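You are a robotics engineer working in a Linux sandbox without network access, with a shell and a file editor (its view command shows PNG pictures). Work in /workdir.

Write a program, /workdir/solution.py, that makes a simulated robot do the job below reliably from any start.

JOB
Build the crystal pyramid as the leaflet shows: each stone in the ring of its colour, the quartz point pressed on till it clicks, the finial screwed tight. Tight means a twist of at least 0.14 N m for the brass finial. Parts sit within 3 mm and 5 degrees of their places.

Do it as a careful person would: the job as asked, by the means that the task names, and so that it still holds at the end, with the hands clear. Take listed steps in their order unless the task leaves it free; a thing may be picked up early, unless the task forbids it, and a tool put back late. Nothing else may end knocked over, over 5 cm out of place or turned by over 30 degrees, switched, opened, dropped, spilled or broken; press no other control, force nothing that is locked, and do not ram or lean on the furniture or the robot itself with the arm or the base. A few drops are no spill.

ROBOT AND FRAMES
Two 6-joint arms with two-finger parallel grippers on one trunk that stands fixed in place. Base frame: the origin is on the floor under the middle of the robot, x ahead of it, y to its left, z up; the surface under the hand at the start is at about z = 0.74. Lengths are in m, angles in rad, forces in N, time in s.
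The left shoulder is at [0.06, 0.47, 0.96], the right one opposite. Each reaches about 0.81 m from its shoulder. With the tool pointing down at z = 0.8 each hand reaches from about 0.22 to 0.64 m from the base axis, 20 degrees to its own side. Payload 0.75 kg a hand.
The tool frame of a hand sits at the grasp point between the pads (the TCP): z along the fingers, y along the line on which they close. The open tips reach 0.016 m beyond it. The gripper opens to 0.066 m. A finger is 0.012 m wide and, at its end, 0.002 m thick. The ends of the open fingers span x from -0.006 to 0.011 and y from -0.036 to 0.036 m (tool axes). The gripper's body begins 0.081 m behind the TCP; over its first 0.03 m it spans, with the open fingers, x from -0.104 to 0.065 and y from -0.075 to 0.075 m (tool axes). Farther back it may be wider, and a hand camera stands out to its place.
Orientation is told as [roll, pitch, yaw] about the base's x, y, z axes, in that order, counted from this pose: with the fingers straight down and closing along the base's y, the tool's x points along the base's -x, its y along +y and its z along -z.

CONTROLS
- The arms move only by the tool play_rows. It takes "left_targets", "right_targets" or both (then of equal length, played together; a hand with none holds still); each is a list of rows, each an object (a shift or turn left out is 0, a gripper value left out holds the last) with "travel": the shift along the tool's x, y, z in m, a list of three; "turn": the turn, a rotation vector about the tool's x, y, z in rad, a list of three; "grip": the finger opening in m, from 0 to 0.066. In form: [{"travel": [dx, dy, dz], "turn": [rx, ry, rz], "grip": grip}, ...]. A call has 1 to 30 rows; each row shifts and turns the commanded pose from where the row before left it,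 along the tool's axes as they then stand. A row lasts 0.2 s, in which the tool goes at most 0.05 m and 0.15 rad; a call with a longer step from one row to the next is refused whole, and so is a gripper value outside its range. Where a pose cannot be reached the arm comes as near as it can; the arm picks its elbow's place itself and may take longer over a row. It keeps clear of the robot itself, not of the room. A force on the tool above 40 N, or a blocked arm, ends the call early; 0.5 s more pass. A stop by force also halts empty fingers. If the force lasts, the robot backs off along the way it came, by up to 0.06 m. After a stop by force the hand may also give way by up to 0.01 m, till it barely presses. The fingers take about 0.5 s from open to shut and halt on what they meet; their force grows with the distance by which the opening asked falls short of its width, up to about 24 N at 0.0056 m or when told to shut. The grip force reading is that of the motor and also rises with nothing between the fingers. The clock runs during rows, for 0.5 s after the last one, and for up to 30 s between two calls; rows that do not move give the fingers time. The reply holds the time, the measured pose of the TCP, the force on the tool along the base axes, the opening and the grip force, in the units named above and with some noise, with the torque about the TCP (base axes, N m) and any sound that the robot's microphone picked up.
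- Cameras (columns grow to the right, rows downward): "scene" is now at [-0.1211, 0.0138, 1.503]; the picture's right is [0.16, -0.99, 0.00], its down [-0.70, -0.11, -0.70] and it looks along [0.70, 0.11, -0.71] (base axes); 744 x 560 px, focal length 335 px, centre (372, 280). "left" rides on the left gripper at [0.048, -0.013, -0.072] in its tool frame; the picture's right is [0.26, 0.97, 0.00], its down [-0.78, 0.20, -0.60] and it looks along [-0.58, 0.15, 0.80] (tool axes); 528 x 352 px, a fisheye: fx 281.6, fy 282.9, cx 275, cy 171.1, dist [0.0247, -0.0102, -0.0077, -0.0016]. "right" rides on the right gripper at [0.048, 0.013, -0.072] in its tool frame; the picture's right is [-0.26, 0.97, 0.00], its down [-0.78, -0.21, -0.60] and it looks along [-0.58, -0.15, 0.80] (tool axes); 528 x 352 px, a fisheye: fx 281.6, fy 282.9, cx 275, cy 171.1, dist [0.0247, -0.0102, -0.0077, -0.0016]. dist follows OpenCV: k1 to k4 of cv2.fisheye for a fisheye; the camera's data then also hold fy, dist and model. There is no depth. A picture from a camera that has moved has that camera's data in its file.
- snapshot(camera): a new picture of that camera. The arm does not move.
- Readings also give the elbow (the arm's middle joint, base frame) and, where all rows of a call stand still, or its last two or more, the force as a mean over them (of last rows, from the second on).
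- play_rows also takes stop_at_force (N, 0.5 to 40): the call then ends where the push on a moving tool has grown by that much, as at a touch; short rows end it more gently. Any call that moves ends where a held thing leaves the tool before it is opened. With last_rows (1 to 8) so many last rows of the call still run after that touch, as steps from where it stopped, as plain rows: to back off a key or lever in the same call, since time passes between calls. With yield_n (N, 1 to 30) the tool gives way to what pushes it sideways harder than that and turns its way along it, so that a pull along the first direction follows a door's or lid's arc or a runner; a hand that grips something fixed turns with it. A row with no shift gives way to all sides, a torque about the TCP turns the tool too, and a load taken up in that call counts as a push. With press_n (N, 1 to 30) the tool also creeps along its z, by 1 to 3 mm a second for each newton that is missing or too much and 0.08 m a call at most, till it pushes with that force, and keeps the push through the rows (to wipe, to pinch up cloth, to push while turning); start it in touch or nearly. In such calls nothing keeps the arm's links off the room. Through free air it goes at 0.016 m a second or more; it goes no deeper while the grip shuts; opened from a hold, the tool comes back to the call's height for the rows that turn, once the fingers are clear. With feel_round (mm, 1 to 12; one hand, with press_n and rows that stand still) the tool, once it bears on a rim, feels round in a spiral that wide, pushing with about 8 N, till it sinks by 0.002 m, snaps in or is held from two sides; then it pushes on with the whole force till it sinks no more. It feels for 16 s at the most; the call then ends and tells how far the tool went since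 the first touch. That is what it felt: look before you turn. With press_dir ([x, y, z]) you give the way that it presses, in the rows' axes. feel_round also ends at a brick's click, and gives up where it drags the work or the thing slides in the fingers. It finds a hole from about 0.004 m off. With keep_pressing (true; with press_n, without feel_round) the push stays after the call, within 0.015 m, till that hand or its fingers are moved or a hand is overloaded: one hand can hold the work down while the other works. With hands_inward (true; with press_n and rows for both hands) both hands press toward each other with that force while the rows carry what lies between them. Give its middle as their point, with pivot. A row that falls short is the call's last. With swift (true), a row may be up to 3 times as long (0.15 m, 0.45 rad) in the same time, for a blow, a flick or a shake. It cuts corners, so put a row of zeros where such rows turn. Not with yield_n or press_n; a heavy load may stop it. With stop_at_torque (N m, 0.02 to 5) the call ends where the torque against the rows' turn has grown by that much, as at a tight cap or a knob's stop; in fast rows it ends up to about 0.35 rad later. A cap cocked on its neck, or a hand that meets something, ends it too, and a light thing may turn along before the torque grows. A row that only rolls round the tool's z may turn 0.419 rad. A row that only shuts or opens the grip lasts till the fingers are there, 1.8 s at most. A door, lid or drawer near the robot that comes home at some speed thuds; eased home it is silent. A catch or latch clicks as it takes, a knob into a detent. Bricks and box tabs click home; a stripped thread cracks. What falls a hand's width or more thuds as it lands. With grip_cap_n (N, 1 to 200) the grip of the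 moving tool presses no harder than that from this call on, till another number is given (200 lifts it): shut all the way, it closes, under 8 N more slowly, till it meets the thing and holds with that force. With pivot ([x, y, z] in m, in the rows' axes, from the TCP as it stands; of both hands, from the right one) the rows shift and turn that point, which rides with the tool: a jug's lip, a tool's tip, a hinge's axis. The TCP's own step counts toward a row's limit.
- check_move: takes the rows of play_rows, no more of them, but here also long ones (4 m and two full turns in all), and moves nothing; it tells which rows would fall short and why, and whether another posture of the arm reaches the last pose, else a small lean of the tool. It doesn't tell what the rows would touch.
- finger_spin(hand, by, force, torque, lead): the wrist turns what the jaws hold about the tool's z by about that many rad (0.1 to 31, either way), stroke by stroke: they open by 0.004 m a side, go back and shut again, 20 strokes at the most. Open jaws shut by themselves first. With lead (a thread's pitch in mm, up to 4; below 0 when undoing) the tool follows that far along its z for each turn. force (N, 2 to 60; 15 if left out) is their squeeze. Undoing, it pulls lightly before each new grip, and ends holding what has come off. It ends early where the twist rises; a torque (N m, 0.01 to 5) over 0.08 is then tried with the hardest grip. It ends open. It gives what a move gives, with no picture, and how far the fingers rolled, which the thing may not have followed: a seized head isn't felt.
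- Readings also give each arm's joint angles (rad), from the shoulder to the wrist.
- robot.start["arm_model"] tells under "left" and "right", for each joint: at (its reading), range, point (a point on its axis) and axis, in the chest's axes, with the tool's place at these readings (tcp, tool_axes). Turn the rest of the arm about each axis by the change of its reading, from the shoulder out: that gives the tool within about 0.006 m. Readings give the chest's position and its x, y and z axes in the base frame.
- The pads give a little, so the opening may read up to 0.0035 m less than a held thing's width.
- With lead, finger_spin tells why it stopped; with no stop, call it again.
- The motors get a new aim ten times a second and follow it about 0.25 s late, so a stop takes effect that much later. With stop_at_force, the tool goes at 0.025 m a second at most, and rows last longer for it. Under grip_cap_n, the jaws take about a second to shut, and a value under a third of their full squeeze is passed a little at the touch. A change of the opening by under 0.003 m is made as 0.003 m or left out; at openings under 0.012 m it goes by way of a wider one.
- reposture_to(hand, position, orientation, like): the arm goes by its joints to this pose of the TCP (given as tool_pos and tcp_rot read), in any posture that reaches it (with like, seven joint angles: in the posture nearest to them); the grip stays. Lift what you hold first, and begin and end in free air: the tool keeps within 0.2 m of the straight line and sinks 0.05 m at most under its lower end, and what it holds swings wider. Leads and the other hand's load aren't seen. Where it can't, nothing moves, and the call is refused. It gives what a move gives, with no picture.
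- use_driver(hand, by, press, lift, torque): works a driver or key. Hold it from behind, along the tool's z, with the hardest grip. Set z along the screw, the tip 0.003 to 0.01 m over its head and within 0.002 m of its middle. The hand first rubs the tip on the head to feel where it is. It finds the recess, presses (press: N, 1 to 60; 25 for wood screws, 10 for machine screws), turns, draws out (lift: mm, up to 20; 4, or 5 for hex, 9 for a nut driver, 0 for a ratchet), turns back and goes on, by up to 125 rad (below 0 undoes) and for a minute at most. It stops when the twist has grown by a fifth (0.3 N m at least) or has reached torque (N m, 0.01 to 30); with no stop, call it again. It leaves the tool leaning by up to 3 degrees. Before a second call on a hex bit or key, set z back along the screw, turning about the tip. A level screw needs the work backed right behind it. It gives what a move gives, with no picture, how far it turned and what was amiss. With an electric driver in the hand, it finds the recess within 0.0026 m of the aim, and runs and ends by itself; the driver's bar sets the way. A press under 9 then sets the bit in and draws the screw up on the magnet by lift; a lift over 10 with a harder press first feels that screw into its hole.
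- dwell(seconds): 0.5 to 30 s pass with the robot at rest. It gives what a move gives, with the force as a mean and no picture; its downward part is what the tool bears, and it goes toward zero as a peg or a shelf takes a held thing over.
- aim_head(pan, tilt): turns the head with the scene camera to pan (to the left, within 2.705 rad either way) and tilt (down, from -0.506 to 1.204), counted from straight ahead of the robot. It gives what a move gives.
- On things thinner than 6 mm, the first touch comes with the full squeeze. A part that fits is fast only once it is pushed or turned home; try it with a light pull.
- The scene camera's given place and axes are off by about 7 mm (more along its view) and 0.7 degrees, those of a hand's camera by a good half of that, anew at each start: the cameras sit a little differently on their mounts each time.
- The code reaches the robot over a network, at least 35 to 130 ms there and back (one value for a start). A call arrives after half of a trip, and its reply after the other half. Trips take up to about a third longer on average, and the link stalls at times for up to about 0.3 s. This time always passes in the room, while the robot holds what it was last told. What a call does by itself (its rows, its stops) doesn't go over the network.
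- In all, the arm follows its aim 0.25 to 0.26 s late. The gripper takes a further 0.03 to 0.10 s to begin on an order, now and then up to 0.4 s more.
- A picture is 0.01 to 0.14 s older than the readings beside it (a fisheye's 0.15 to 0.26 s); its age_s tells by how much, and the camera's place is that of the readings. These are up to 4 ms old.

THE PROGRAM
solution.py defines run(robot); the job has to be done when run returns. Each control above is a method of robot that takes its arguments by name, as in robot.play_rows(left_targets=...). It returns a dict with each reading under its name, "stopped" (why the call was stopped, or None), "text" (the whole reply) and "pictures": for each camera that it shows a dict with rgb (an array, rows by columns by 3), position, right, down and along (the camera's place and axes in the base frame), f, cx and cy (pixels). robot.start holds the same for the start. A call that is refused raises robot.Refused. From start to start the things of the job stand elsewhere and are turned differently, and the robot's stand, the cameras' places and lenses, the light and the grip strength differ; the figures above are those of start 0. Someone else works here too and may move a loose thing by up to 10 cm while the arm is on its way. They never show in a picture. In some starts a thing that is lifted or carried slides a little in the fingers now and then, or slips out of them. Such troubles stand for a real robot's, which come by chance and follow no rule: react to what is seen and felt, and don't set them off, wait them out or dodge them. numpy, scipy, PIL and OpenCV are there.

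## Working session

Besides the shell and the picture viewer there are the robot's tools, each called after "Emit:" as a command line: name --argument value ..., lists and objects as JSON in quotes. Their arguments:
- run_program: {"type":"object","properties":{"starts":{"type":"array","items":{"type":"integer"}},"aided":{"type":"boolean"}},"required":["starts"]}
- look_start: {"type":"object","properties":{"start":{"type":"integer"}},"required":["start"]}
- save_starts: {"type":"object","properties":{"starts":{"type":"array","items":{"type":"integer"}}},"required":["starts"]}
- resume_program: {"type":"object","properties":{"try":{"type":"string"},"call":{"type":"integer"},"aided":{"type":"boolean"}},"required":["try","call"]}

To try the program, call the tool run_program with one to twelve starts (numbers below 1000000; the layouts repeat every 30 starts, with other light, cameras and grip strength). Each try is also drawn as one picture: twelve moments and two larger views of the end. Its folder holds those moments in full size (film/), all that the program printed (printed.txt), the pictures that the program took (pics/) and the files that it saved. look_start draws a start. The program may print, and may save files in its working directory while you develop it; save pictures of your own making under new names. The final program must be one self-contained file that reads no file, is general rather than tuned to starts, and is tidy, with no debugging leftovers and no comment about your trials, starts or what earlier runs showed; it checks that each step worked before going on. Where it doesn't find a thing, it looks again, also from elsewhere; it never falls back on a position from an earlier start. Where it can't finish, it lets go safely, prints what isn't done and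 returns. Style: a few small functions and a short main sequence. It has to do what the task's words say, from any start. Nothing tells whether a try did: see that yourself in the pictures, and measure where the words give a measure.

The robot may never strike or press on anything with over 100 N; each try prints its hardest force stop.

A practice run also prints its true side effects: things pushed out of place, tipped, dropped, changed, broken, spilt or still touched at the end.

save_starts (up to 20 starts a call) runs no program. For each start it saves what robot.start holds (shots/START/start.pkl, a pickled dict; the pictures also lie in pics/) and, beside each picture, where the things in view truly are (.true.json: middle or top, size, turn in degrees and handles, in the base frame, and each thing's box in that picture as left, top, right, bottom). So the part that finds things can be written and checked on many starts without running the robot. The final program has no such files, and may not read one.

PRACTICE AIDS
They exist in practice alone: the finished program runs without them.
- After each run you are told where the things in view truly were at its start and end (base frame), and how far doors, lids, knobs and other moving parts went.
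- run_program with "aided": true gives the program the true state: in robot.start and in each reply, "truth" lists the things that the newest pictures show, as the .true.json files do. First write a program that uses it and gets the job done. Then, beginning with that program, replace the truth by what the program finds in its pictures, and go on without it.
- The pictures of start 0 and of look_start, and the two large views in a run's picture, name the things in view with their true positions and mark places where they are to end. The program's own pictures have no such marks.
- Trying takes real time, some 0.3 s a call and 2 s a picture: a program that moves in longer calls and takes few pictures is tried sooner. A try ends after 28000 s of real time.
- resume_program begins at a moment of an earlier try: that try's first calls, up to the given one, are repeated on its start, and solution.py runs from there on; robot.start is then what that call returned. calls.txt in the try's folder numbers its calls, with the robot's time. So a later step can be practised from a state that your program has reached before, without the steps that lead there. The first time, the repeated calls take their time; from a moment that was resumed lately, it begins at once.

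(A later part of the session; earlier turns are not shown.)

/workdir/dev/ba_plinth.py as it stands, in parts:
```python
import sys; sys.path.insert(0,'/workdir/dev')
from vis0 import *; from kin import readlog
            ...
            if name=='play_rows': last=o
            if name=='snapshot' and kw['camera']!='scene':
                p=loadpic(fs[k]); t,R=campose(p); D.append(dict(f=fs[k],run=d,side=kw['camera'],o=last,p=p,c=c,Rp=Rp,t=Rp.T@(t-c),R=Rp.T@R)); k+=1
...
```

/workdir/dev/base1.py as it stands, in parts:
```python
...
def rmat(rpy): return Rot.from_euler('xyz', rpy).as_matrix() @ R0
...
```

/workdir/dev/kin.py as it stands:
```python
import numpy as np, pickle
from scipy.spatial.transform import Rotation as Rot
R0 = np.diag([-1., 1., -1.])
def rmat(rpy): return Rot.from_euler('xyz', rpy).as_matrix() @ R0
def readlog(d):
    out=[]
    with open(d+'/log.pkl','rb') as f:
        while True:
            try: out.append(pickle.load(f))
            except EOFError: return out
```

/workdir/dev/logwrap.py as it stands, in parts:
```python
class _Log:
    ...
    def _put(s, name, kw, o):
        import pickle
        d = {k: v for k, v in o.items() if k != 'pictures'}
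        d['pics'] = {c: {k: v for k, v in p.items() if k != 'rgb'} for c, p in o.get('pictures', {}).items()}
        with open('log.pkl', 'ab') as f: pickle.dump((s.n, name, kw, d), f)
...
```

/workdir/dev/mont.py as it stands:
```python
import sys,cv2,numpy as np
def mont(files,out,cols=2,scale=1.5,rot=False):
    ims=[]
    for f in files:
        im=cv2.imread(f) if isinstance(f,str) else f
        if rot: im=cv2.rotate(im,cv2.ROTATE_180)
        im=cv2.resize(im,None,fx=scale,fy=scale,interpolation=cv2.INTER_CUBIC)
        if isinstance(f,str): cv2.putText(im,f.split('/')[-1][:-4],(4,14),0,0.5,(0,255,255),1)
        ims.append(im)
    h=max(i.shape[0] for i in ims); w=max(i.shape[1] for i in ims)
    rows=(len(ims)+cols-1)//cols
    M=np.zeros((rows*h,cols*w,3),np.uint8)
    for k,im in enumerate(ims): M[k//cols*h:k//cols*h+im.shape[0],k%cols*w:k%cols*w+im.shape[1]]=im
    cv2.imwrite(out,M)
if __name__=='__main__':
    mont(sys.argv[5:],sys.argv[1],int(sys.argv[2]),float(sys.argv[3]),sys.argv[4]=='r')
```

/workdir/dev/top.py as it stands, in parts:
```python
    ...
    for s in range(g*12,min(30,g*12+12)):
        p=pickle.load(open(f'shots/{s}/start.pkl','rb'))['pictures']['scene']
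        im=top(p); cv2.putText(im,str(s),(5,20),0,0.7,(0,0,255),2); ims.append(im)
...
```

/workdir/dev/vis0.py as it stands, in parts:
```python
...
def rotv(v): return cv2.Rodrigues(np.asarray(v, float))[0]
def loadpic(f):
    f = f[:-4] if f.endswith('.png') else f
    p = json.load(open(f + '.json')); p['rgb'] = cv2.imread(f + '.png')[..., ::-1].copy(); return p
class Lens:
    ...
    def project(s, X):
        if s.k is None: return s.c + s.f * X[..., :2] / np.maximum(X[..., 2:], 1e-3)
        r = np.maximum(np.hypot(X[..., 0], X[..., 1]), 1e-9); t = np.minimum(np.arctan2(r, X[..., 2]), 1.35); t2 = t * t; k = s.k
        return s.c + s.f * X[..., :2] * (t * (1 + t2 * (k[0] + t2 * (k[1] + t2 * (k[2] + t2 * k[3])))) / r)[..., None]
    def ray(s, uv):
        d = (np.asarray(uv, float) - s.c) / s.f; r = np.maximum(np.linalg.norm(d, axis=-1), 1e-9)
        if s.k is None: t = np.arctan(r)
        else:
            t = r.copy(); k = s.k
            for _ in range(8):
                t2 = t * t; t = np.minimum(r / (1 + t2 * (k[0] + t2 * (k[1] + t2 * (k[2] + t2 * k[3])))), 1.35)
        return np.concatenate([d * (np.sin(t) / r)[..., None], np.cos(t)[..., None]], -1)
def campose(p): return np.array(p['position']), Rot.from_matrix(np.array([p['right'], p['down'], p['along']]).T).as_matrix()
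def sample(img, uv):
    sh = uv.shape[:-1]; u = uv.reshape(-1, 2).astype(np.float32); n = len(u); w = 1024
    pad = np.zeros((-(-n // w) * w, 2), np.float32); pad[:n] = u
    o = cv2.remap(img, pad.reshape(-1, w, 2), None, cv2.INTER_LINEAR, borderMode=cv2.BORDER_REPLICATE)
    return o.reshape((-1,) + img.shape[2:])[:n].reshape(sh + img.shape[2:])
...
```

View /tmp/a.png

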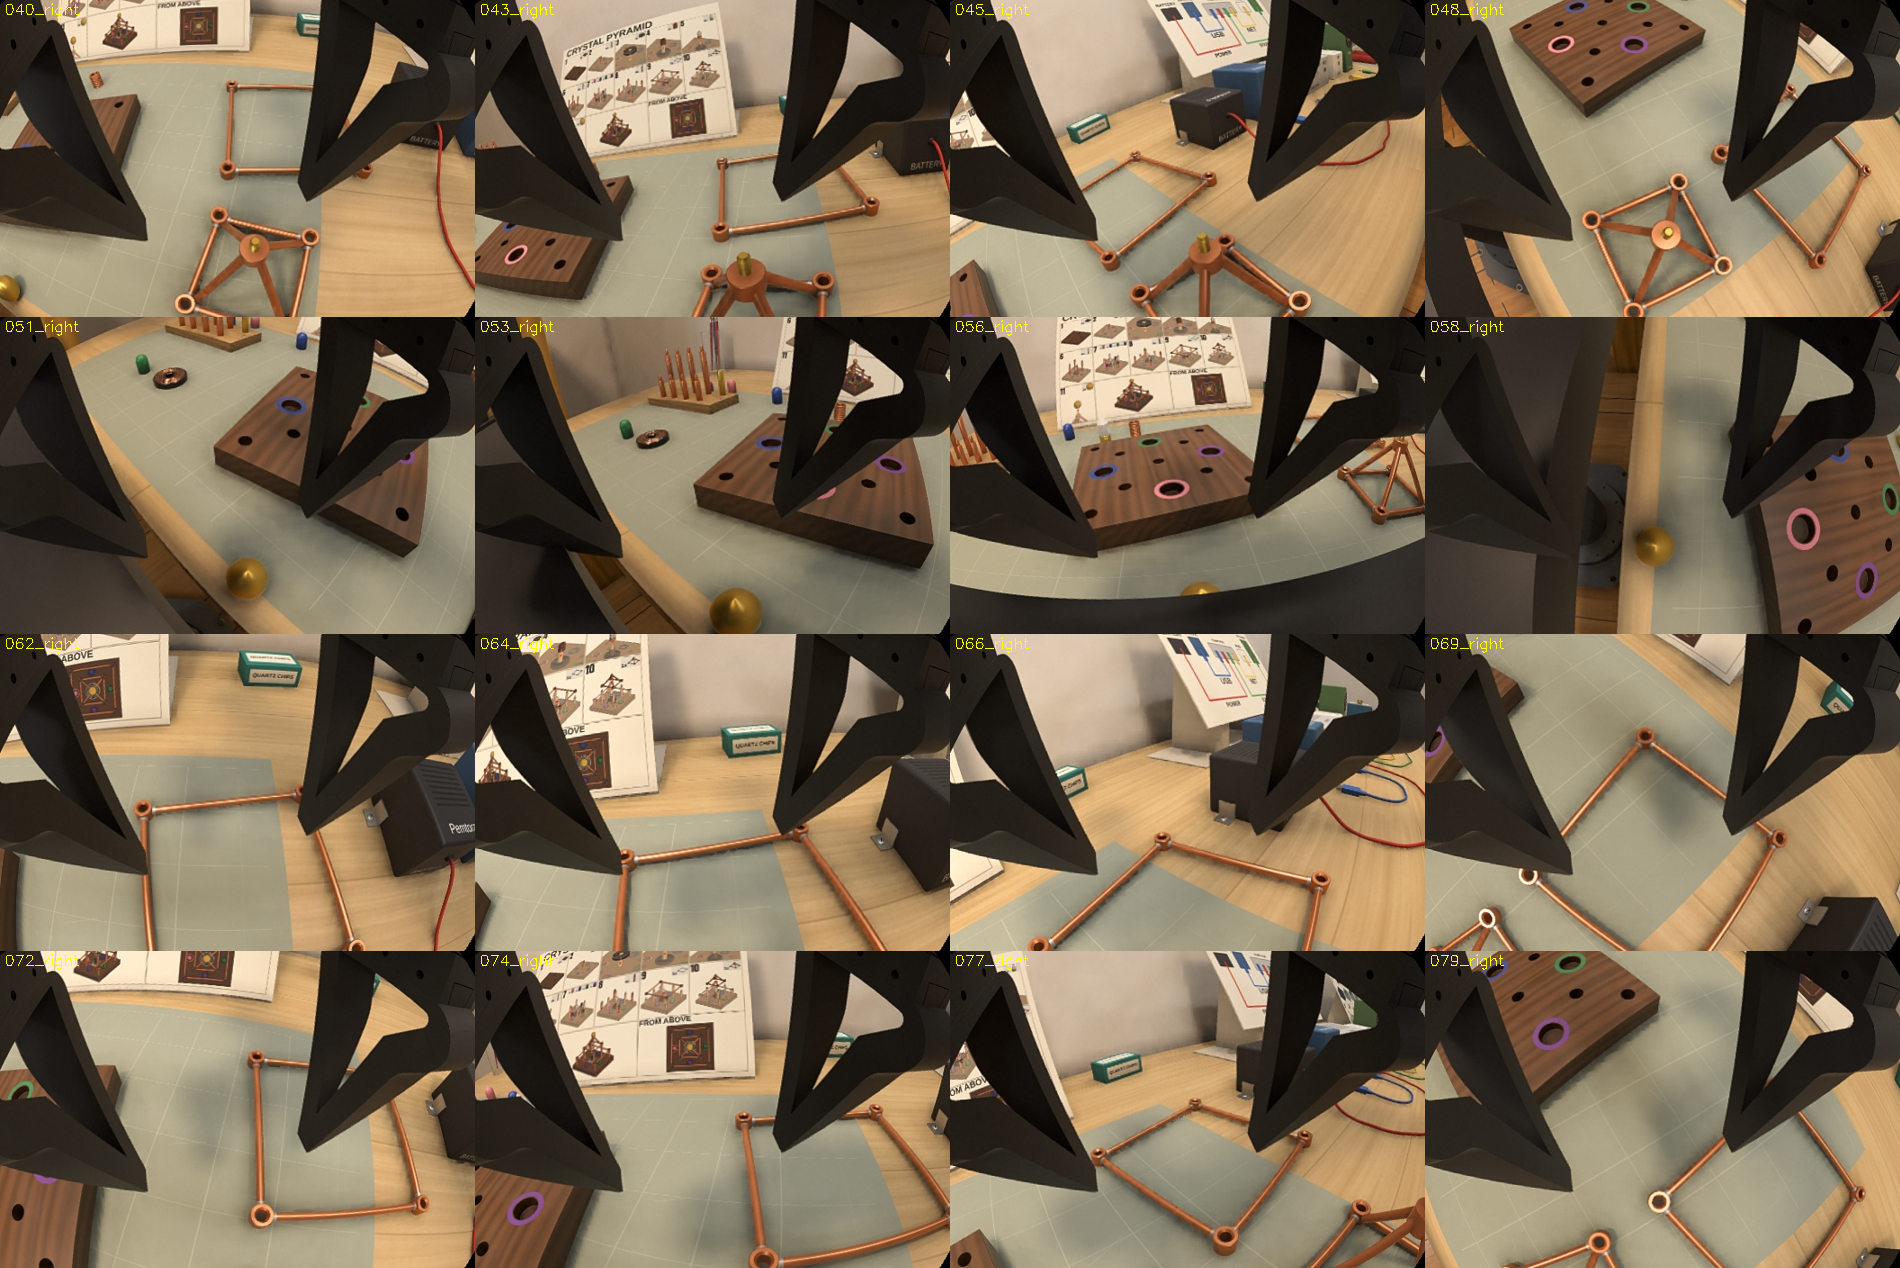

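View /tmp/b.png

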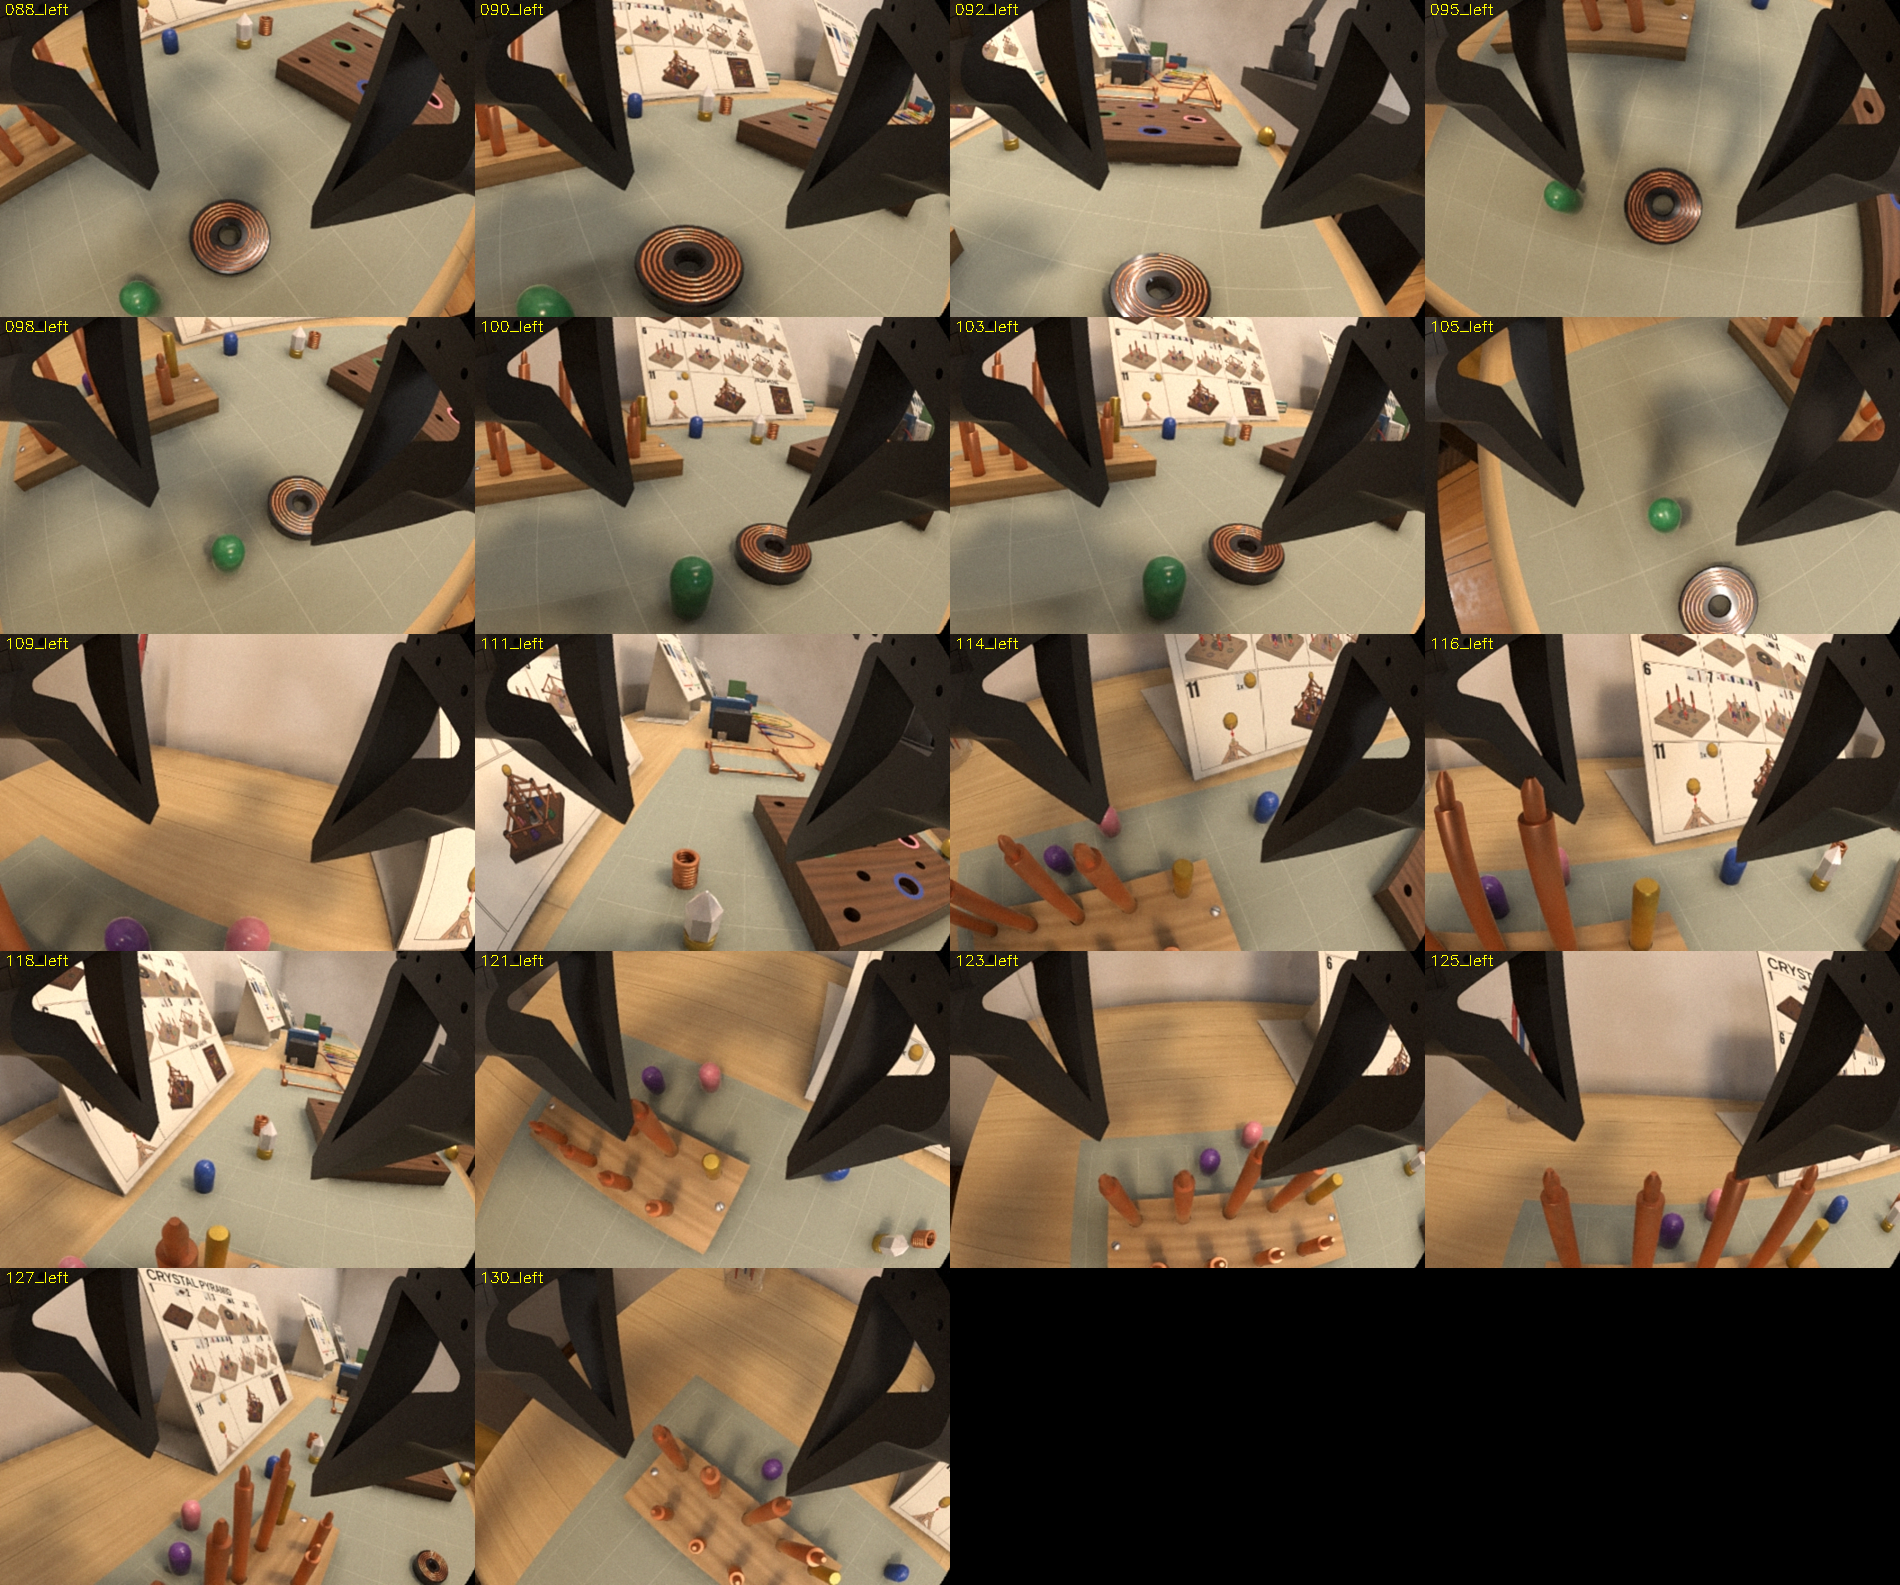

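```bash
cd /workdir; python3 - <<'E'
import sys; sys.path.insert(0,'dev')
from kin import *
base=None
for d in ['runs/007_start21']:
  for n,name,kw,o in readlog(d):
    if name=='play_rows':
        ks=set(o)
        base=base or ks
        if ks-base: print(n,{k:o[k] for k in ks-base}, o['left_tool_pos'],o['left_tcp_rot'],o['left_elbow'],o['left_joint angles'])
print(base)
import cv2
from mont import mont
P='runs/007_start21/pics/'
mont([P+'006_left.png',P+'013_left.png',P+'015_left.png',P+'017_left.png'],'/tmp/a.png',2,1.6,False)
E
```

```text
2 {"right joints allow a turn about the tool's z of": [2.967, -2.967]} [0.2817, 0.4188, 1.049] [-0.01, 0.003, -0.22] [-0.0099, 0.485, 1.257] [0.216, -0.431, 0.0, 2.032, 0.01, 1.546, -0.003]
4 {'right_mean force': [1.96, 0.57, 0.45], 'left_mean force': [-2.31, 1.5, -1.51]} [0.4478, 0.3031, 1.1495] [-0.004, -0.688, 0.005] [0.07, 0.4631, 1.2661] [0.569, -0.155, 0.0, 1.599, -0.389, 1.124, 0.637]
6 {'right_mean force': [1.82, 0.53, 0.19], 'left_mean force': [-1.88, 1.32, -1.21]} [0.4482, 0.3028, 1.1501] [-0.007, -0.691, 0.009] [0.07, 0.4631, 1.2661] [0.569, -0.155, 0.0, 1.597, -0.389, 1.122, 0.641]
8 {'right_mean force': [1.96, 0.71, 0.43], 'left_mean force': [-1.66, 0.83, -0.85]} [0.4487, 0.3027, 1.1506] [-0.009, -0.695, 0.01] [0.0711, 0.4629, 1.2661] [0.569, -0.155, 0.0, 1.597, -0.391, 1.121, 0.642]
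10 {'right_mean force': [1.71, 0.47, 0.16], 'left_mean force': [-1.54, 0.96, -0.74]} [0.4486, 0.3014, 1.1504] [-0.01, -0.691, 0.005] [0.0711, 0.4629, 1.2661] [0.569, -0.155, 0.0, 1.595, -0.384, 1.119, 0.635]
12 {'right_mean force': [1.67, 0.7, 0.24], 'left_mean force': [-2.19, 1.38, -1.7]} [0.4487, 0.301, 1.1504] [-0.014, -0.691, 0.007] [0.0711, 0.4629, 1.2661] [0.569, -0.154, 0.0, 1.595, -0.382, 1.119, 0.635]
14 {'right_mean force': [1.22, 0.54, 0.15], 'left_mean force': [-1.39, 0.83, -1.09]} [0.4494, 0.3014, 1.1512] [-0.012, -0.695, 0.007] [0.0711, 0.4629, 1.2661] [0.569, -0.154, 0.0, 1.593, -0.386, 1.117, 0.637]
16 {'right_mean force': [1.25, 0.45, 0.09], 'left_mean force': [-1.16, 0.74, -0.62]} [0.4496, 0.3015, 1.1514] [-0.011, -0.697, 0.007] [0.0711, 0.4629, 1.2661] [0.569, -0.154, 0.0, 1.593, -0.387, 1.117, 0.637]
18 {"right joints allow a turn about the tool's z of": [2.269, -3.665]} [0.2792, 0.4177, 1.0498] [-0.009, -0.005, -0.22] [-0.013, 0.487, 1.2559] [0.227, -0.445, 0.0, 2.039, 0.009, 1.545, 0.005]
19 {"right joints allow a turn about the tool's z of": [2.269, -3.665], 'right_mean force': [-0.72, -0.65, -0.3], 'left_mean force': [2.29, -0.57, 0.4]} [0.2791, 0.4178, 1.0498] [-0.009, -0.005, -0.22] [-0.0141, 0.487, 1.2561] [0.227, -0.445, 0.0, 2.039, 0.009, 1.545, 0.005]
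21 {"right joints allow a turn about the tool's z of": [2.269, -3.665], 'right_mean force': [-1.19, -1.27, -0.81], 'left_mean force': [2.19, -0.59, 0.47]} [0.2788, 0.4179, 1.0497] [-0.009, -0.004, -0.22] [-0.0141, 0.487, 1.2561] [0.227, -0.445, 0.0, 2.04, 0.009, 1.545, 0.005]
23 {"right joints allow a turn about the tool's z of": [2.269, -3.665], 'right_mean force': [-0.76, -0.6, -0.26], 'left_mean force': [1.94, -0.56, 0.32]} [0.2786, 0.4179, 1.0496] [-0.009, -0.004, -0.22] [-0.0141, 0.487, 1.2561] [0.227, -0.447, 0.0, 2.04, 0.009, 1.545, 0.005]
25 {"right joints allow a turn about the tool's z of": [2.269, -3.665], 'right_mean force': [-0.5, -0.43, 0.03], 'left_mean force': [1.7, -0.59, 0.21]} [0.2786, 0.4178, 1.0496] [-0.009, -0.004, -0.22] [-0.0141, 0.487, 1.2561] [0.227, -0.447, 0.0, 2.04, 0.009, 1.545, 0.005]
27 {"right joints allow a turn about the tool's z of": [2.269, -3.665], 'right_mean force': [-0.69, -0.79, -0.13], 'left_mean force': [1.81, -0.62, 0.37]} [0.2785, 0.4179, 1.0495] [-0.009, -0.004, -0.22] [-0.0141, 0.487, 1.2561] [0.227, -0.447, 0.0, 2.042, 0.009, 1.545, 0.005]
29 {"right joints allow a turn about the tool's z of": [2.269, -3.665], 'right_mean force': [-0.38, -0.42, -0.26], 'left_mean force': [1.66, -0.18, 0.41]} [0.2784, 0.4179, 1.0495] [-0.009, -0.002, -0.22] [-0.0141, 0.487, 1.2561] [0.227, -0.447, 0.0, 2.042, 0.009, 1.545, 0.005]
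31 {"right joints allow a turn about the tool's z of": [2.269, -3.665], 'right_mean force': [-0.72, -0.55, -0.13], 'left_mean force': [1.52, -0.4, 0.35]} [0.2782, 0.4179, 1.0495] [-0.009, -0.002, -0.22] [-0.0141, 0.487, 1.2561] [0.227, -0.447, 0.0, 2.042, 0.009, 1.545, 0.005]
32 {"right joints allow a turn about the tool's z of": [2.967, -2.967]} [0.2781, 0.4179, 1.0495] [-0.009, -0.002, -0.22] [-0.0141, 0.487, 1.2561] [0.227, -0.449, 0.0, 2.042, 0.009, 1.546, 0.005]
33 {"right joints allow a turn about the tool's z of": [2.967, -2.967]} [0.2779, 0.4179, 1.0495] [-0.009, -0.002, -0.22] [-0.0141, 0.487, 1.2561] [0.227, -0.449, 0.0, 2.042, 0.009, 1.546, 0.005]
35 {"right joints allow a turn about the tool's z of": [3.142, -3.142]} [0.2778, 0.4179, 1.0495] [-0.009, -0.002, -0.22] [-0.0141, 0.487, 1.2561] [0.227, -0.449, 0.0, 2.042, 0.009, 1.546, 0.005]
37 {"right joints allow a turn about the tool's z of": [1.222, -4.887]} [0.2777, 0.4179, 1.0495] [-0.009, -0.002, -0.22] [-0.015, 0.487, 1.2561] [0.227, -0.449, 0.0, 2.044, 0.009, 1.546, 0.005]
39 {"right joints allow a turn about the tool's z of": [3.491, -2.443]} [0.2776, 0.4179, 1.0495] [-0.009, -0.002, -0.22] [-0.015, 0.487, 1.2561] [0.227, -0.449, 0.0, 2.044, 0.009, 1.546, 0.005]
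41 {"right joints allow a turn about the tool's z of": [3.665, -2.443]} [0.2776, 0.4179, 1.0495] [-0.009, -0.002, -0.22] [-0.015, 0.487, 1.2561] [0.227, -0.45, 0.0, 2.044, 0.009, 1.546, 0.005]
42 {"right joints allow a turn about the tool's z of": [2.967, -2.967]} [0.2775, 0.4179, 1.0496] [-0.01, -0.002, -0.22] [-0.015, 0.487, 1.2561] [0.225, -0.45, 0.0, 2.044, 0.01, 1.546, 0.005]
44 {"right joints allow a turn about the tool's z of": [1.92, 0.0], 'right hand out of reach, approached as far as the arm can': "row 4 (row 4: the arm would meet the robot's body; short by 0.005 m and 0.122 rad)"} [0.2775, 0.4179, 1.0496] [-0.01, -0.002, -0.22] [-0.015, 0.487, 1.2561] [0.225, -0.45, 0.0, 2.044, 0.01, 1.546, 0.005]
46 {"right joints allow a turn about the tool's z of": [1.047, -0.524]} [0.2774, 0.418, 1.0496] [-0.01, -0.002, -0.22] [-0.015, 0.487, 1.2561] [0.225, -0.45, 0.0, 2.044, 0.01, 1.546, 0.005]
48 {"right joints allow a turn about the tool's z of": [3.665, -2.269]} [0.2774, 0.418, 1.0497] [-0.01, -0.004, -0.22] [-0.015, 0.487, 1.2561] [0.225, -0.45, 0.0, 2.044, 0.01, 1.546, 0.005]
50 {"right joints allow a turn about the tool's z of": [3.665, -2.269]} [0.2773, 0.4181, 1.0496] [-0.01, -0.004, -0.22] [-0.015, 0.487, 1.2561] [0.225, -0.45, 0.0, 2.044, 0.01, 1.546, 0.005]
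51 {"right joints allow a turn about the tool's z of": [2.967, -3.142]} [0.2773, 0.4181, 1.0497] [-0.01, -0.004, -0.22] [-0.015, 0.487, 1.2561] [0.225, -0.45, 0.0, 2.044, 0.01, 1.546, 0.005]
53 {"right joints allow a turn about the tool's z of": [2.793, -3.316]} [0.2773, 0.4181, 1.0497] [-0.01, -0.004, -0.22] [-0.015, 0.487, 1.2561] [0.225, -0.45, 0.0, 2.044, 0.01, 1.546, 0.005]
55 {"right joints allow a turn about the tool's z of": [1.396, -4.538]} [0.2772, 0.4181, 1.0497] [-0.01, -0.004, -0.22] [-0.015, 0.487, 1.2561] [0.225, -0.452, 0.0, 2.044, 0.01, 1.546, 0.005]
57 {"right joints allow a turn about the tool's z of": [3.665, -2.443]} [0.2772, 0.4181, 1.0498] [-0.01, -0.004, -0.22] [-0.015, 0.487, 1.2561] [0.225, -0.452, 0.0, 2.044, 0.01, 1.546, 0.005]
59 {"right joints allow a turn about the tool's z of": [3.665, -2.269]} [0.2772, 0.4181, 1.0498] [-0.01, -0.004, -0.22] [-0.015, 0.487, 1.2561] [0.225, -0.452, 0.0, 2.044, 0.01, 1.546, 0.005]
60 {"right joints allow a turn about the tool's z of": [2.967, -3.142]} [0.2772, 0.4181, 1.0498] [-0.01, -0.004, -0.22] [-0.015, 0.487, 1.2561] [0.225, -0.452, 0.0, 2.044, 0.01, 1.546, 0.005]
62 {"right joints allow a turn about the tool's z of": [2.793, -3.316]} [0.2772, 0.4181, 1.0498] [-0.01, -0.004, -0.22] [-0.015, 0.487, 1.2561] [0.225, -0.452, 0.0, 2.044, 0.01, 1.546, 0.005]
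64 {"right joints allow a turn about the tool's z of": [1.396, -4.538]} [0.2771, 0.4181, 1.0499] [-0.01, -0.004, -0.22] [-0.015, 0.487, 1.2561] [0.225, -0.452, 0.0, 2.044, 0.01, 1.546, 0.005]
66 {"right joints allow a turn about the tool's z of": [3.665, -2.443]} [0.2771, 0.4181, 1.0499] [-0.01, -0.004, -0.22] [-0.016, 0.487, 1.2558] [0.225, -0.452, 0.0, 2.044, 0.01, 1.546, 0.005]
68 {"right joints allow a turn about the tool's z of": [3.665, -2.269]} [0.2771, 0.4181, 1.0499] [-0.01, -0.004, -0.22] [-0.016, 0.487, 1.2558] [0.225, -0.452, 0.0, 2.044, 0.01, 1.546, 0.005]
69 {"right joints allow a turn about the tool's z of": [2.967, -2.967]} [0.2771, 0.4181, 1.0499] [-0.01, -0.004, -0.22] [-0.016, 0.487, 1.2558] [0.225, -0.452, 0.0, 2.044, 0.01, 1.546, 0.005]
71 {"right joints allow a turn about the tool's z of": [2.967, -2.967], 'right hand out of reach, approached as far as the arm can': 'row 2 (row 2: joint 2 at its end (1 is at the shoulder); short by 0.033 m and 0.0 rad)'} [0.2771, 0.4181, 1.0499] [-0.01, -0.004, -0.22] [-0.016, 0.487, 1.2558] [0.225, -0.452, 0.0, 2.044, 0.01, 1.546, 0.005]
72 {"right joints allow a turn about the tool's z of": [2.967, -2.967]} [0.2771, 0.4181, 1.05] [-0.01, -0.004, -0.22] [-0.016, 0.487, 1.2558] [0.225, -0.452, 0.0, 2.044, 0.01, 1.546, 0.005]
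86 {'left hand out of reach, approached as far as the arm can': "row 1 (row 1: the arm can't take that pose from this posture; short by 0.002 m and 0.122 rad)"} [0.3364, 0.2393, 0.8082] [0.0, -0.492, -0.702] [0.1478, 0.3959, 1.2429] [0.693, 0.19, 0.0, 2.426, 0.082, 0.035, -0.089]
113 {"right joints allow a turn about the tool's z of": [2.967, -2.967]} [0.2823, 0.4184, 1.045] [0.0, -0.012, -0.227] [-0.0119, 0.4869, 1.2571] [0.229, -0.44, 0.0, 2.051, 0.0, 1.518, 0.0]
114 {"right joints allow a turn about the tool's z of": [2.967, -2.967]} [0.2821, 0.4185, 1.0449] [0.0, -0.012, -0.227] [-0.0119, 0.4869, 1.2571] [0.229, -0.44, 0.0, 2.053, 0.0, 1.52, 0.0]
115 {"right joints allow a turn about the tool's z of": [2.967, -2.967], 'right_mean force': [-6.13, -9.33, 7.93], 'left_mean force': [2.13, -0.91, 0.83]} [0.2818, 0.4186, 1.0448] [0.0, -0.01, -0.227] [-0.0119, 0.4869, 1.2571] [0.229, -0.442, 0.0, 2.053, 0.0, 1.52, 0.0]
116 {"right joints allow a turn about the tool's z of": [2.967, -3.142], 'right_mean force': [-3.54, -8.74, 6.15], 'left_mean force': [1.69, -0.47, 0.69]} [0.2817, 0.4186, 1.0447] [0.0, -0.01, -0.227] [-0.0119, 0.4869, 1.2571] [0.227, -0.442, 0.0, 2.053, 0.0, 1.52, 0.0]
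117 {"right joints allow a turn about the tool's z of": [2.793, -3.142], 'right_mean force': [-3.28, -8.63, 6.45], 'left_mean force': [1.91, -0.36, 0.51]} [0.2815, 0.4187, 1.0446] [0.0, -0.01, -0.227] [-0.0119, 0.4869, 1.2571] [0.227, -0.442, 0.0, 2.054, 0.0, 1.52, 0.0]
118 {"right joints allow a turn about the tool's z of": [2.793, -3.142], 'right_mean force': [-4.04, -9.53, 7.44], 'left_mean force': [1.44, 0.02, 0.06]} [0.2814, 0.4188, 1.0446] [0.0, -0.01, -0.227] [-0.013, 0.4869, 1.2571] [0.227, -0.442, 0.0, 2.054, 0.0, 1.52, 0.0]
119 {"right joints allow a turn about the tool's z of": [2.793, -3.142], 'right_mean force': [-4.04, -10.98, 8.3], 'left_mean force': [1.46, -0.29, 0.33]} [0.2813, 0.4188, 1.0445] [0.0, -0.01, -0.227] [-0.013, 0.4869, 1.2571] [0.227, -0.442, 0.0, 2.054, 0.0, 1.52, 0.0]
120 {"right joints allow a turn about the tool's z of": [2.793, -3.142], 'right_mean force': [-4.02, -11.34, 8.29], 'left_mean force': [1.2, -0.41, 0.12]} [0.2814, 0.4186, 1.0446] [0.0, -0.01, -0.227] [-0.013, 0.4869, 1.2571] [0.227, -0.442, 0.0, 2.054, 0.0, 1.52, 0.0]
122 {"right joints allow a turn about the tool's z of": [2.793, -3.142]} [0.2814, 0.4187, 1.0446] [0.0, -0.01, -0.227] [-0.013, 0.4869, 1.2571] [0.227, -0.443, 0.0, 2.054, 0.0, 1.52, 0.0]
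123 {"right joints allow a turn about the tool's z of": [2.793, -3.142]} [0.2813, 0.4187, 1.0446] [0.0, -0.01, -0.227] [-0.013, 0.4869, 1.2571] [0.227, -0.443, 0.0, 2.054, 0.0, 1.52, 0.0]
124 {"right joints allow a turn about the tool's z of": [2.967, -2.967]} [0.2813, 0.4187, 1.0446] [0.0, -0.01, -0.227] [-0.013, 0.4869, 1.2571] [0.227, -0.443, 0.0, 2.054, 0.0, 1.52, 0.0]
{'right_elbow', 'right_joint angles', 'right_width', 'chest position', 'stopped', "left joints allow a turn about the tool's z of", 'left_width', 'left_elbow', 'left_tool_pos', 'chest axes', 'pics', 'right_gripper_force', 'truth', 'text', 'right_ft_force', 'left_tcp_rot', 'head pan, tilt', 'left_torque', 'right_tool_pos', 'left_ft_force', 'right_torque', 'right_tcp_rot', 'left_joint angles', 'left_gripper_force', 't'}
```

View /tmp/a.png

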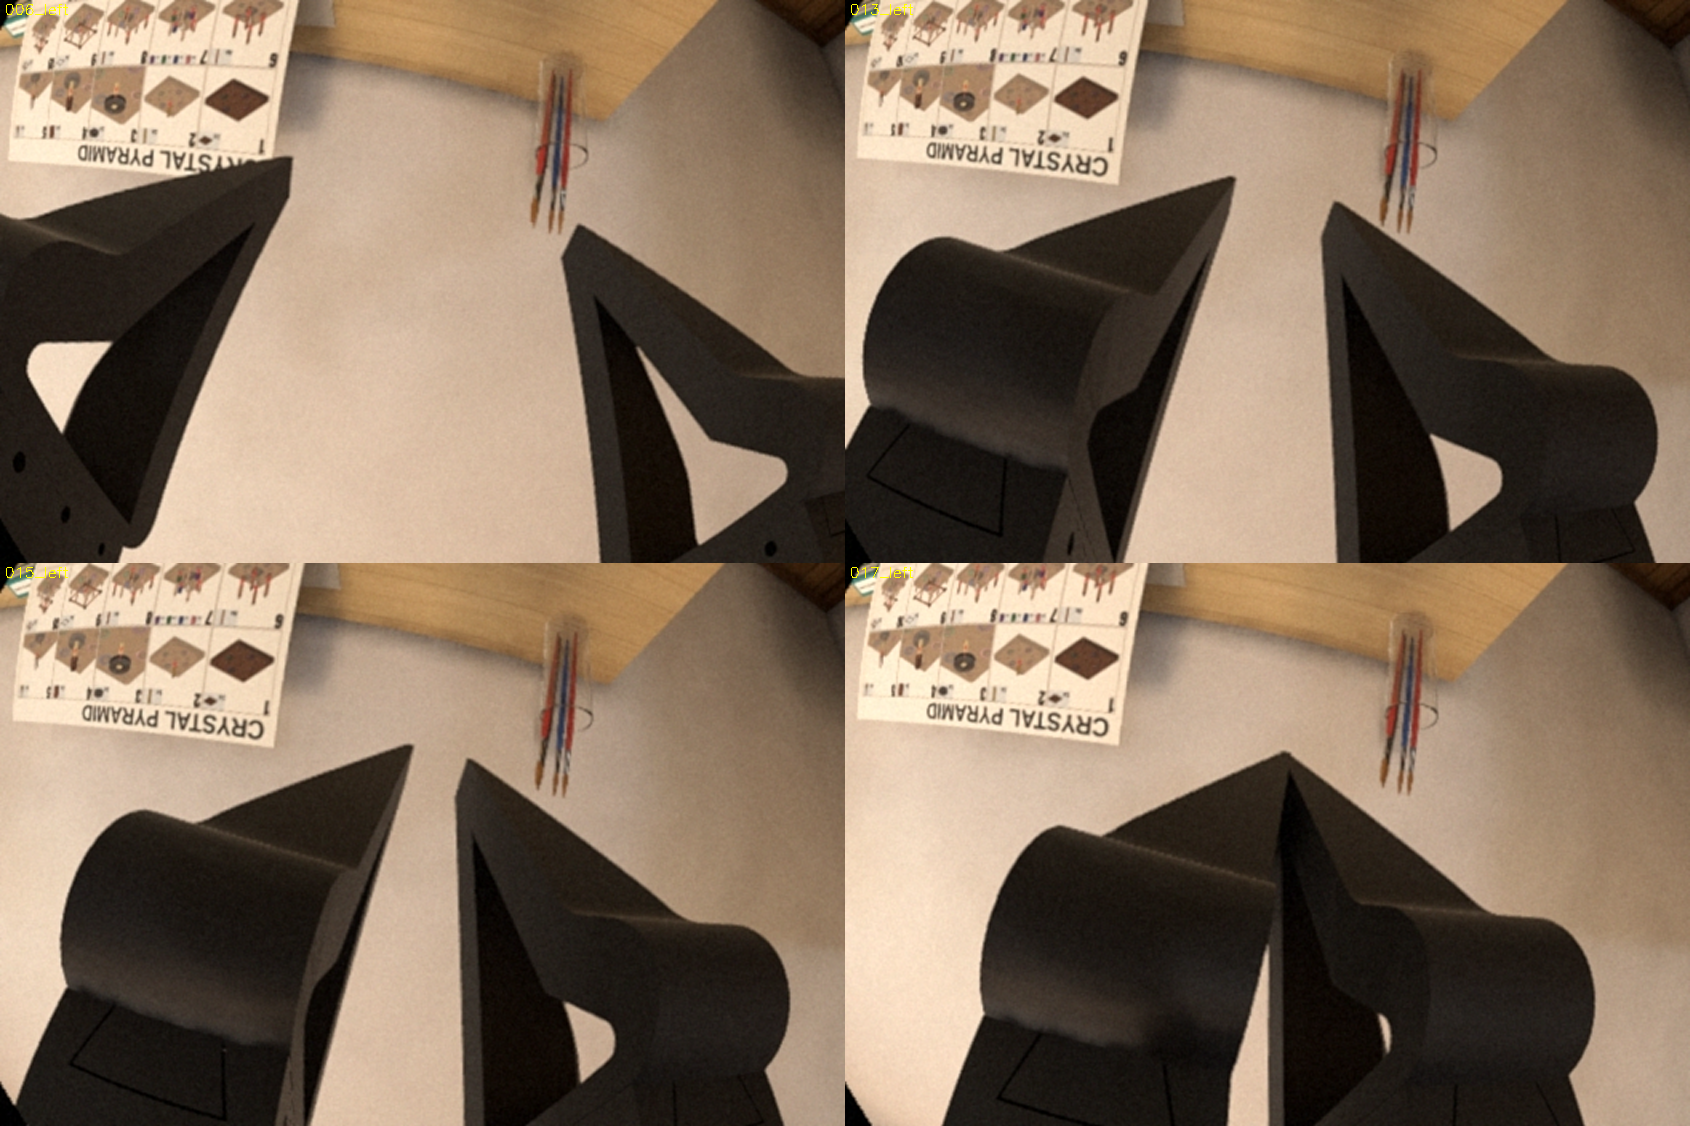

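```bash
cd /workdir
cat > dev/ba_finger.py <<'E'
import sys; sys.path.insert(0,'/workdir/dev')
from vis0 import *; from kin import readlog, rmat
from scipy.optimize import least_squares
np.set_printoptions(precision=2,suppress=True,linewidth=200)
rv=lambda R:cv2.Rodrigues(R)[0].ravel()
def edges(img,uv,nr,rad):
    s=np.arange(-rad-1,rad+1.01,0.5)
    pr=sample(img,uv[:,None]+nr[:,None]*s[None,:,None])
    g=(pr[:,2:]-pr[:,:-2]); s=s[1:-1]
    w=g/(pr[:,:-2]+10)*np.exp(-0.5*(s/(rad*1.5))**2); w[:,1:-1]*=(g[:,1:-1]>=g[:,2:])&(g[:,1:-1]>=g[:,:-2]); w[:,0]=w[:,-1]=0
    k=np.clip(w.argmax(1),1,len(s)-2); i=np.arange(len(k)); a,b,c=g[i,k-1],g[i,k],g[i,k+1]
    return s[k]+0.25*(a-c)/np.minimum(a-2*b+c,-1e-6),w.max(1)
D=[];Rs={1:[],-1:[]}
for s in range(30):
    o=pickle.load(open(f'shots/{s}/start.pkl','rb'))
    for side,m in(('left',1),('right',-1)):
        p=o['pictures'][side]; D.append(dict(p=p,m=m,w=o[side+'_width'],key=(s,m))); Rs[m].append(rmat(o[side+'_tcp_rot']).T@campose(p)[1])
RM={m:Rot.from_matrix(Rs[m]).mean().as_matrix() for m in Rs}; print(np.round(RM[1].T,4).tolist(),np.round(RM[-1].T,4).tolist(), np.round([rv(RM[1]),rv(RM[-1])],4).tolist())
for s in (21,3):
    d=f'runs/007_start{s}'; fs=sorted(glob.glob(d+'/pics/*t.png'))[2:14]; k=0
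    for n,name,kw,o in readlog(d):
        if name=='play_rows': last=o
        if name=='snapshot' and k<12:
            side=kw['camera']; m=1 if side=='left' else -1
            if last[side+'_width']>0.005: D.append(dict(p=loadpic(fs[k]),m=m,w=last[side+'_width'],key=(s,m)))
            k+=1
for e in D: e['img']=cv2.GaussianBlur(((e['p']['rgb'].astype('f4')/128)**2.2*128).mean(2),(0,0),0.7); e['L']=Lens(e['p'])
print([e['w'] for e in D[60:65]])
keys=sorted({e['key'] for e in D}); X={k:np.zeros(6) for k in keys}
def cam(m,x): return np.array([.0483,-.0128*m,-.0724])+x[:3],RM[m]@rotv(x[3:])
# hand picked points, start 21 left
L=D[0]['L']; t,R=cam(1,np.zeros(6))
def tri(obs):
    A=[];b=[]
    for uv,w,sg in obs:
        r=R@L.ray(np.array(uv)/1.6); M=np.eye(3)-np.outer(r,r); A.append(M@np.diag([1,sg,1])); b.append(M@(t-[0,sg*w/2,0]))
    return np.linalg.lstsq(np.concatenate(A),np.concatenate(b),rcond=None)[0]
A=tri([((290,157),.066,-1),((578,225),.066,1),((390,178),.022,-1),((490,202),.022,1)]); B=tri([((290,196),.066,-1),((562,258),.066,1),((477,237),.022,1)])
print(A*1e3,B*1e3)
def onplane(uv,obs2):
    r=R@L.ray(np.array(uv)/1.6); (u1,u2,w,sg)=obs2; n=np.cross(R@L.ray(np.array(u1)/1.6),R@L.ray(np.array(u2)/1.6)); n=n*[1,sg,1]; c=t*[1,sg,1]-[0,w/2,0]; o=t-[0,.033,0]
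    return o+r*((c-o)@n)/(r@n)
C=onplane((597,520),((290,196),(153,535),.066,-1)); E=onplane((770,357),((290,157),(30,218),.066,-1)); print(C*1e3,E*1e3)
G=np.r_[A,A+[0,.001,0],B,C,E]
def pts(G,w,m):
    A,A2,B,C,E=G.reshape(5,3); P=[];T=[];K=[]
    for sg in (1,-1):
        for k,(a,b,n,lo) in enumerate(((B,C,20,.06),(A,B,6,.2),(E,A2,20,.06))):
            if k<2 and sg*m<0 and w<0.045: continue
            u=np.linspace(lo,1-lo,n)[:,None]; P.append((a+u*(b-a)+[0,w/2,0])*[1,sg,1]); T.append(np.tile((b-a)*[1,sg,1]*sg,(n,1))); K+= [k]*n
    return np.concatenate(P),np.concatenate(T),np.array(K)
def proj(e,G,x):
    P,T,K=pts(G,e['w'],e['m']); t,R=cam(e['m'],x); uv=e['L'].project((P-t)@R); d=e['L'].project((P+1e-3*T-t)@R)-uv; d/=np.linalg.norm(d,axis=1)[:,None]
    return uv,np.c_[-d[:,1],d[:,0]],K
G0=G.copy()
for it,rad in enumerate([45,30,20,12,8,5,3,2,2,2]):
    n=15+6*len(keys); H=np.zeros((n,n)); b=np.zeros(n); RR=[]
    for e in D:
        x=X[e['key']]; uv,nr,K=proj(e,G,x); d,g=edges(e['img'],uv,nr,rad); ok=(g>0.25)&(uv>3).all(1)&(uv<[524,348]).all(1)
        J=np.zeros((len(uv),n)); j=15+6*keys.index(e['key'])
        for i in range(6): J[:,j+i]=((proj(e,G,x+1e-6*np.eye(6)[i])[0]-uv)*nr).sum(1)/1e-6
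        if it>2:
          for i in range(15): J[:,i]=((proj(e,G+1e-6*np.eye(15)[i],x)[0]-uv)*nr).sum(1)/1e-6
        w=ok/(1+(d/(0.3*rad))**2)/(0.15*rad)**2; H+=J.T@(J*w[:,None]); b+=J.T@(w*d); RR.append(np.c_[d,K][ok]); e['res']=np.median(np.abs(d[ok])),ok.mean()
    pr=np.r_[np.full(15,1/.003**2),np.tile([1/.004**2]*3+[1/.005**2]*3,len(keys))]; x0=np.r_[G-G0,np.concatenate([X[k] for k in keys])]
    dx=np.linalg.solve(H+np.diag(pr),b-pr*x0); G=G+dx[:15]
    for i,k in enumerate(keys): X[k]=X[k]+dx[15+6*i:21+6*i]
    RR=np.concatenate(RR); print(rad,[round(np.median(np.abs(RR[RR[:,1]==k,0])),2) for k in range(3)],len(RR))
print(G.reshape(5,3)*1e3); Z=np.array([X[k] for k in keys]); print('mean',Z.mean(0)*1e3,'sd',Z.std(0)*1e3,'max',np.abs(Z).max(0)*1e3)
print([(e['key'],np.round(e['res'],2)) for e in D if e['res'][0]>0.3 or e['res'][1]<0.6])
for k in [(22,1),(22,-1),(25,1),(25,-1),(7,1),(7,-1)]: print(k,X[k]*1e3)
print(np.array([e['res'][0] for e in D[60:]]))
pickle.dump((G,X,RM),open('dev/finger.pkl','wb'))
E
python3 dev/ba_finger.py
```

```text
[[0.256, 0.9667, -0.0001], [-0.7756, 0.2054, -0.5969], [-0.577, 0.1529, 0.8023]] [[-0.2557, 0.9668, -0.0003], [-0.7756, -0.2054, -0.5968], [-0.5771, -0.1524, 0.8024]] [[-0.544, -0.4186, 1.2642], [-0.4487, -0.5822, 1.759]]
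[0.066, 0.05, 0.035, 0.0219, 0.0121]
[ 3.54  1.96 22.52] [-6.3   1.41 21.8 ]
[-30.44   9.16 -37.4 ] [ 11.67  29.3  -25.55]
45 [np.float64(5.96), np.float64(5.89), np.float64(9.05)] 6893
30 [np.float64(0.87), np.float64(1.31), np.float64(1.17)] 6878
20 [np.float64(0.51), np.float64(1.07), np.float64(0.61)] 6865
12 [np.float64(0.44), np.float64(0.93), np.float64(0.48)] 6833
8 [np.float64(0.17), np.float64(0.21), np.float64(0.26)] 6783
5 [np.float64(0.11), np.float64(0.11), np.float64(0.14)] 6733
3 [np.float64(0.1), np.float64(0.09), np.float64(0.12)] 6718
2 [np.float64(0.09), np.float64(0.09), np.float64(0.11)] 6677
2 [np.float64(0.08), np.float64(0.09), np.float64(0.1)] 6683
2 [np.float64(0.09), np.float64(0.09), np.float64(0.1)] 6682
[[  3.46  -0.15  16.3 ]
 [  6.39  -0.2   21.69]
 [ -2.42  -0.14  16.35]
 [-23.06   5.61 -40.56]
 [ 16.33  21.29 -28.02]]
mean [-0.55 -0.03  0.54 -0.75  1.61  0.92] sd [3.92 2.72 4.87 3.67 4.39 4.38] max [10.69  6.87 14.19  9.1  11.37 13.51]
[]
(22, 1) [ 3.84 -3.47 -4.76  4.25  4.89  2.72]
(22, -1) [ 0.42  0.82  1.32  1.83 -2.15 -4.87]
(25, 1) [-2.86 -3.29  2.15 -0.83  1.95  4.12]
(25, -1) [-0.11 -3.04  0.16  0.38  2.42 -0.33]
(7, 1) [ 4.28 -1.63 -4.68 -2.13  5.85 -3.48]
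(7, -1) [ 4.38  1.07  2.32 -2.52  1.83 -1.44]
[0.09 0.07 0.09 0.09 0.18 0.12 0.08 0.11 0.16 0.13 0.07 0.09 0.1  0.1  0.14 0.11 0.09 0.09 0.09 0.14]
```

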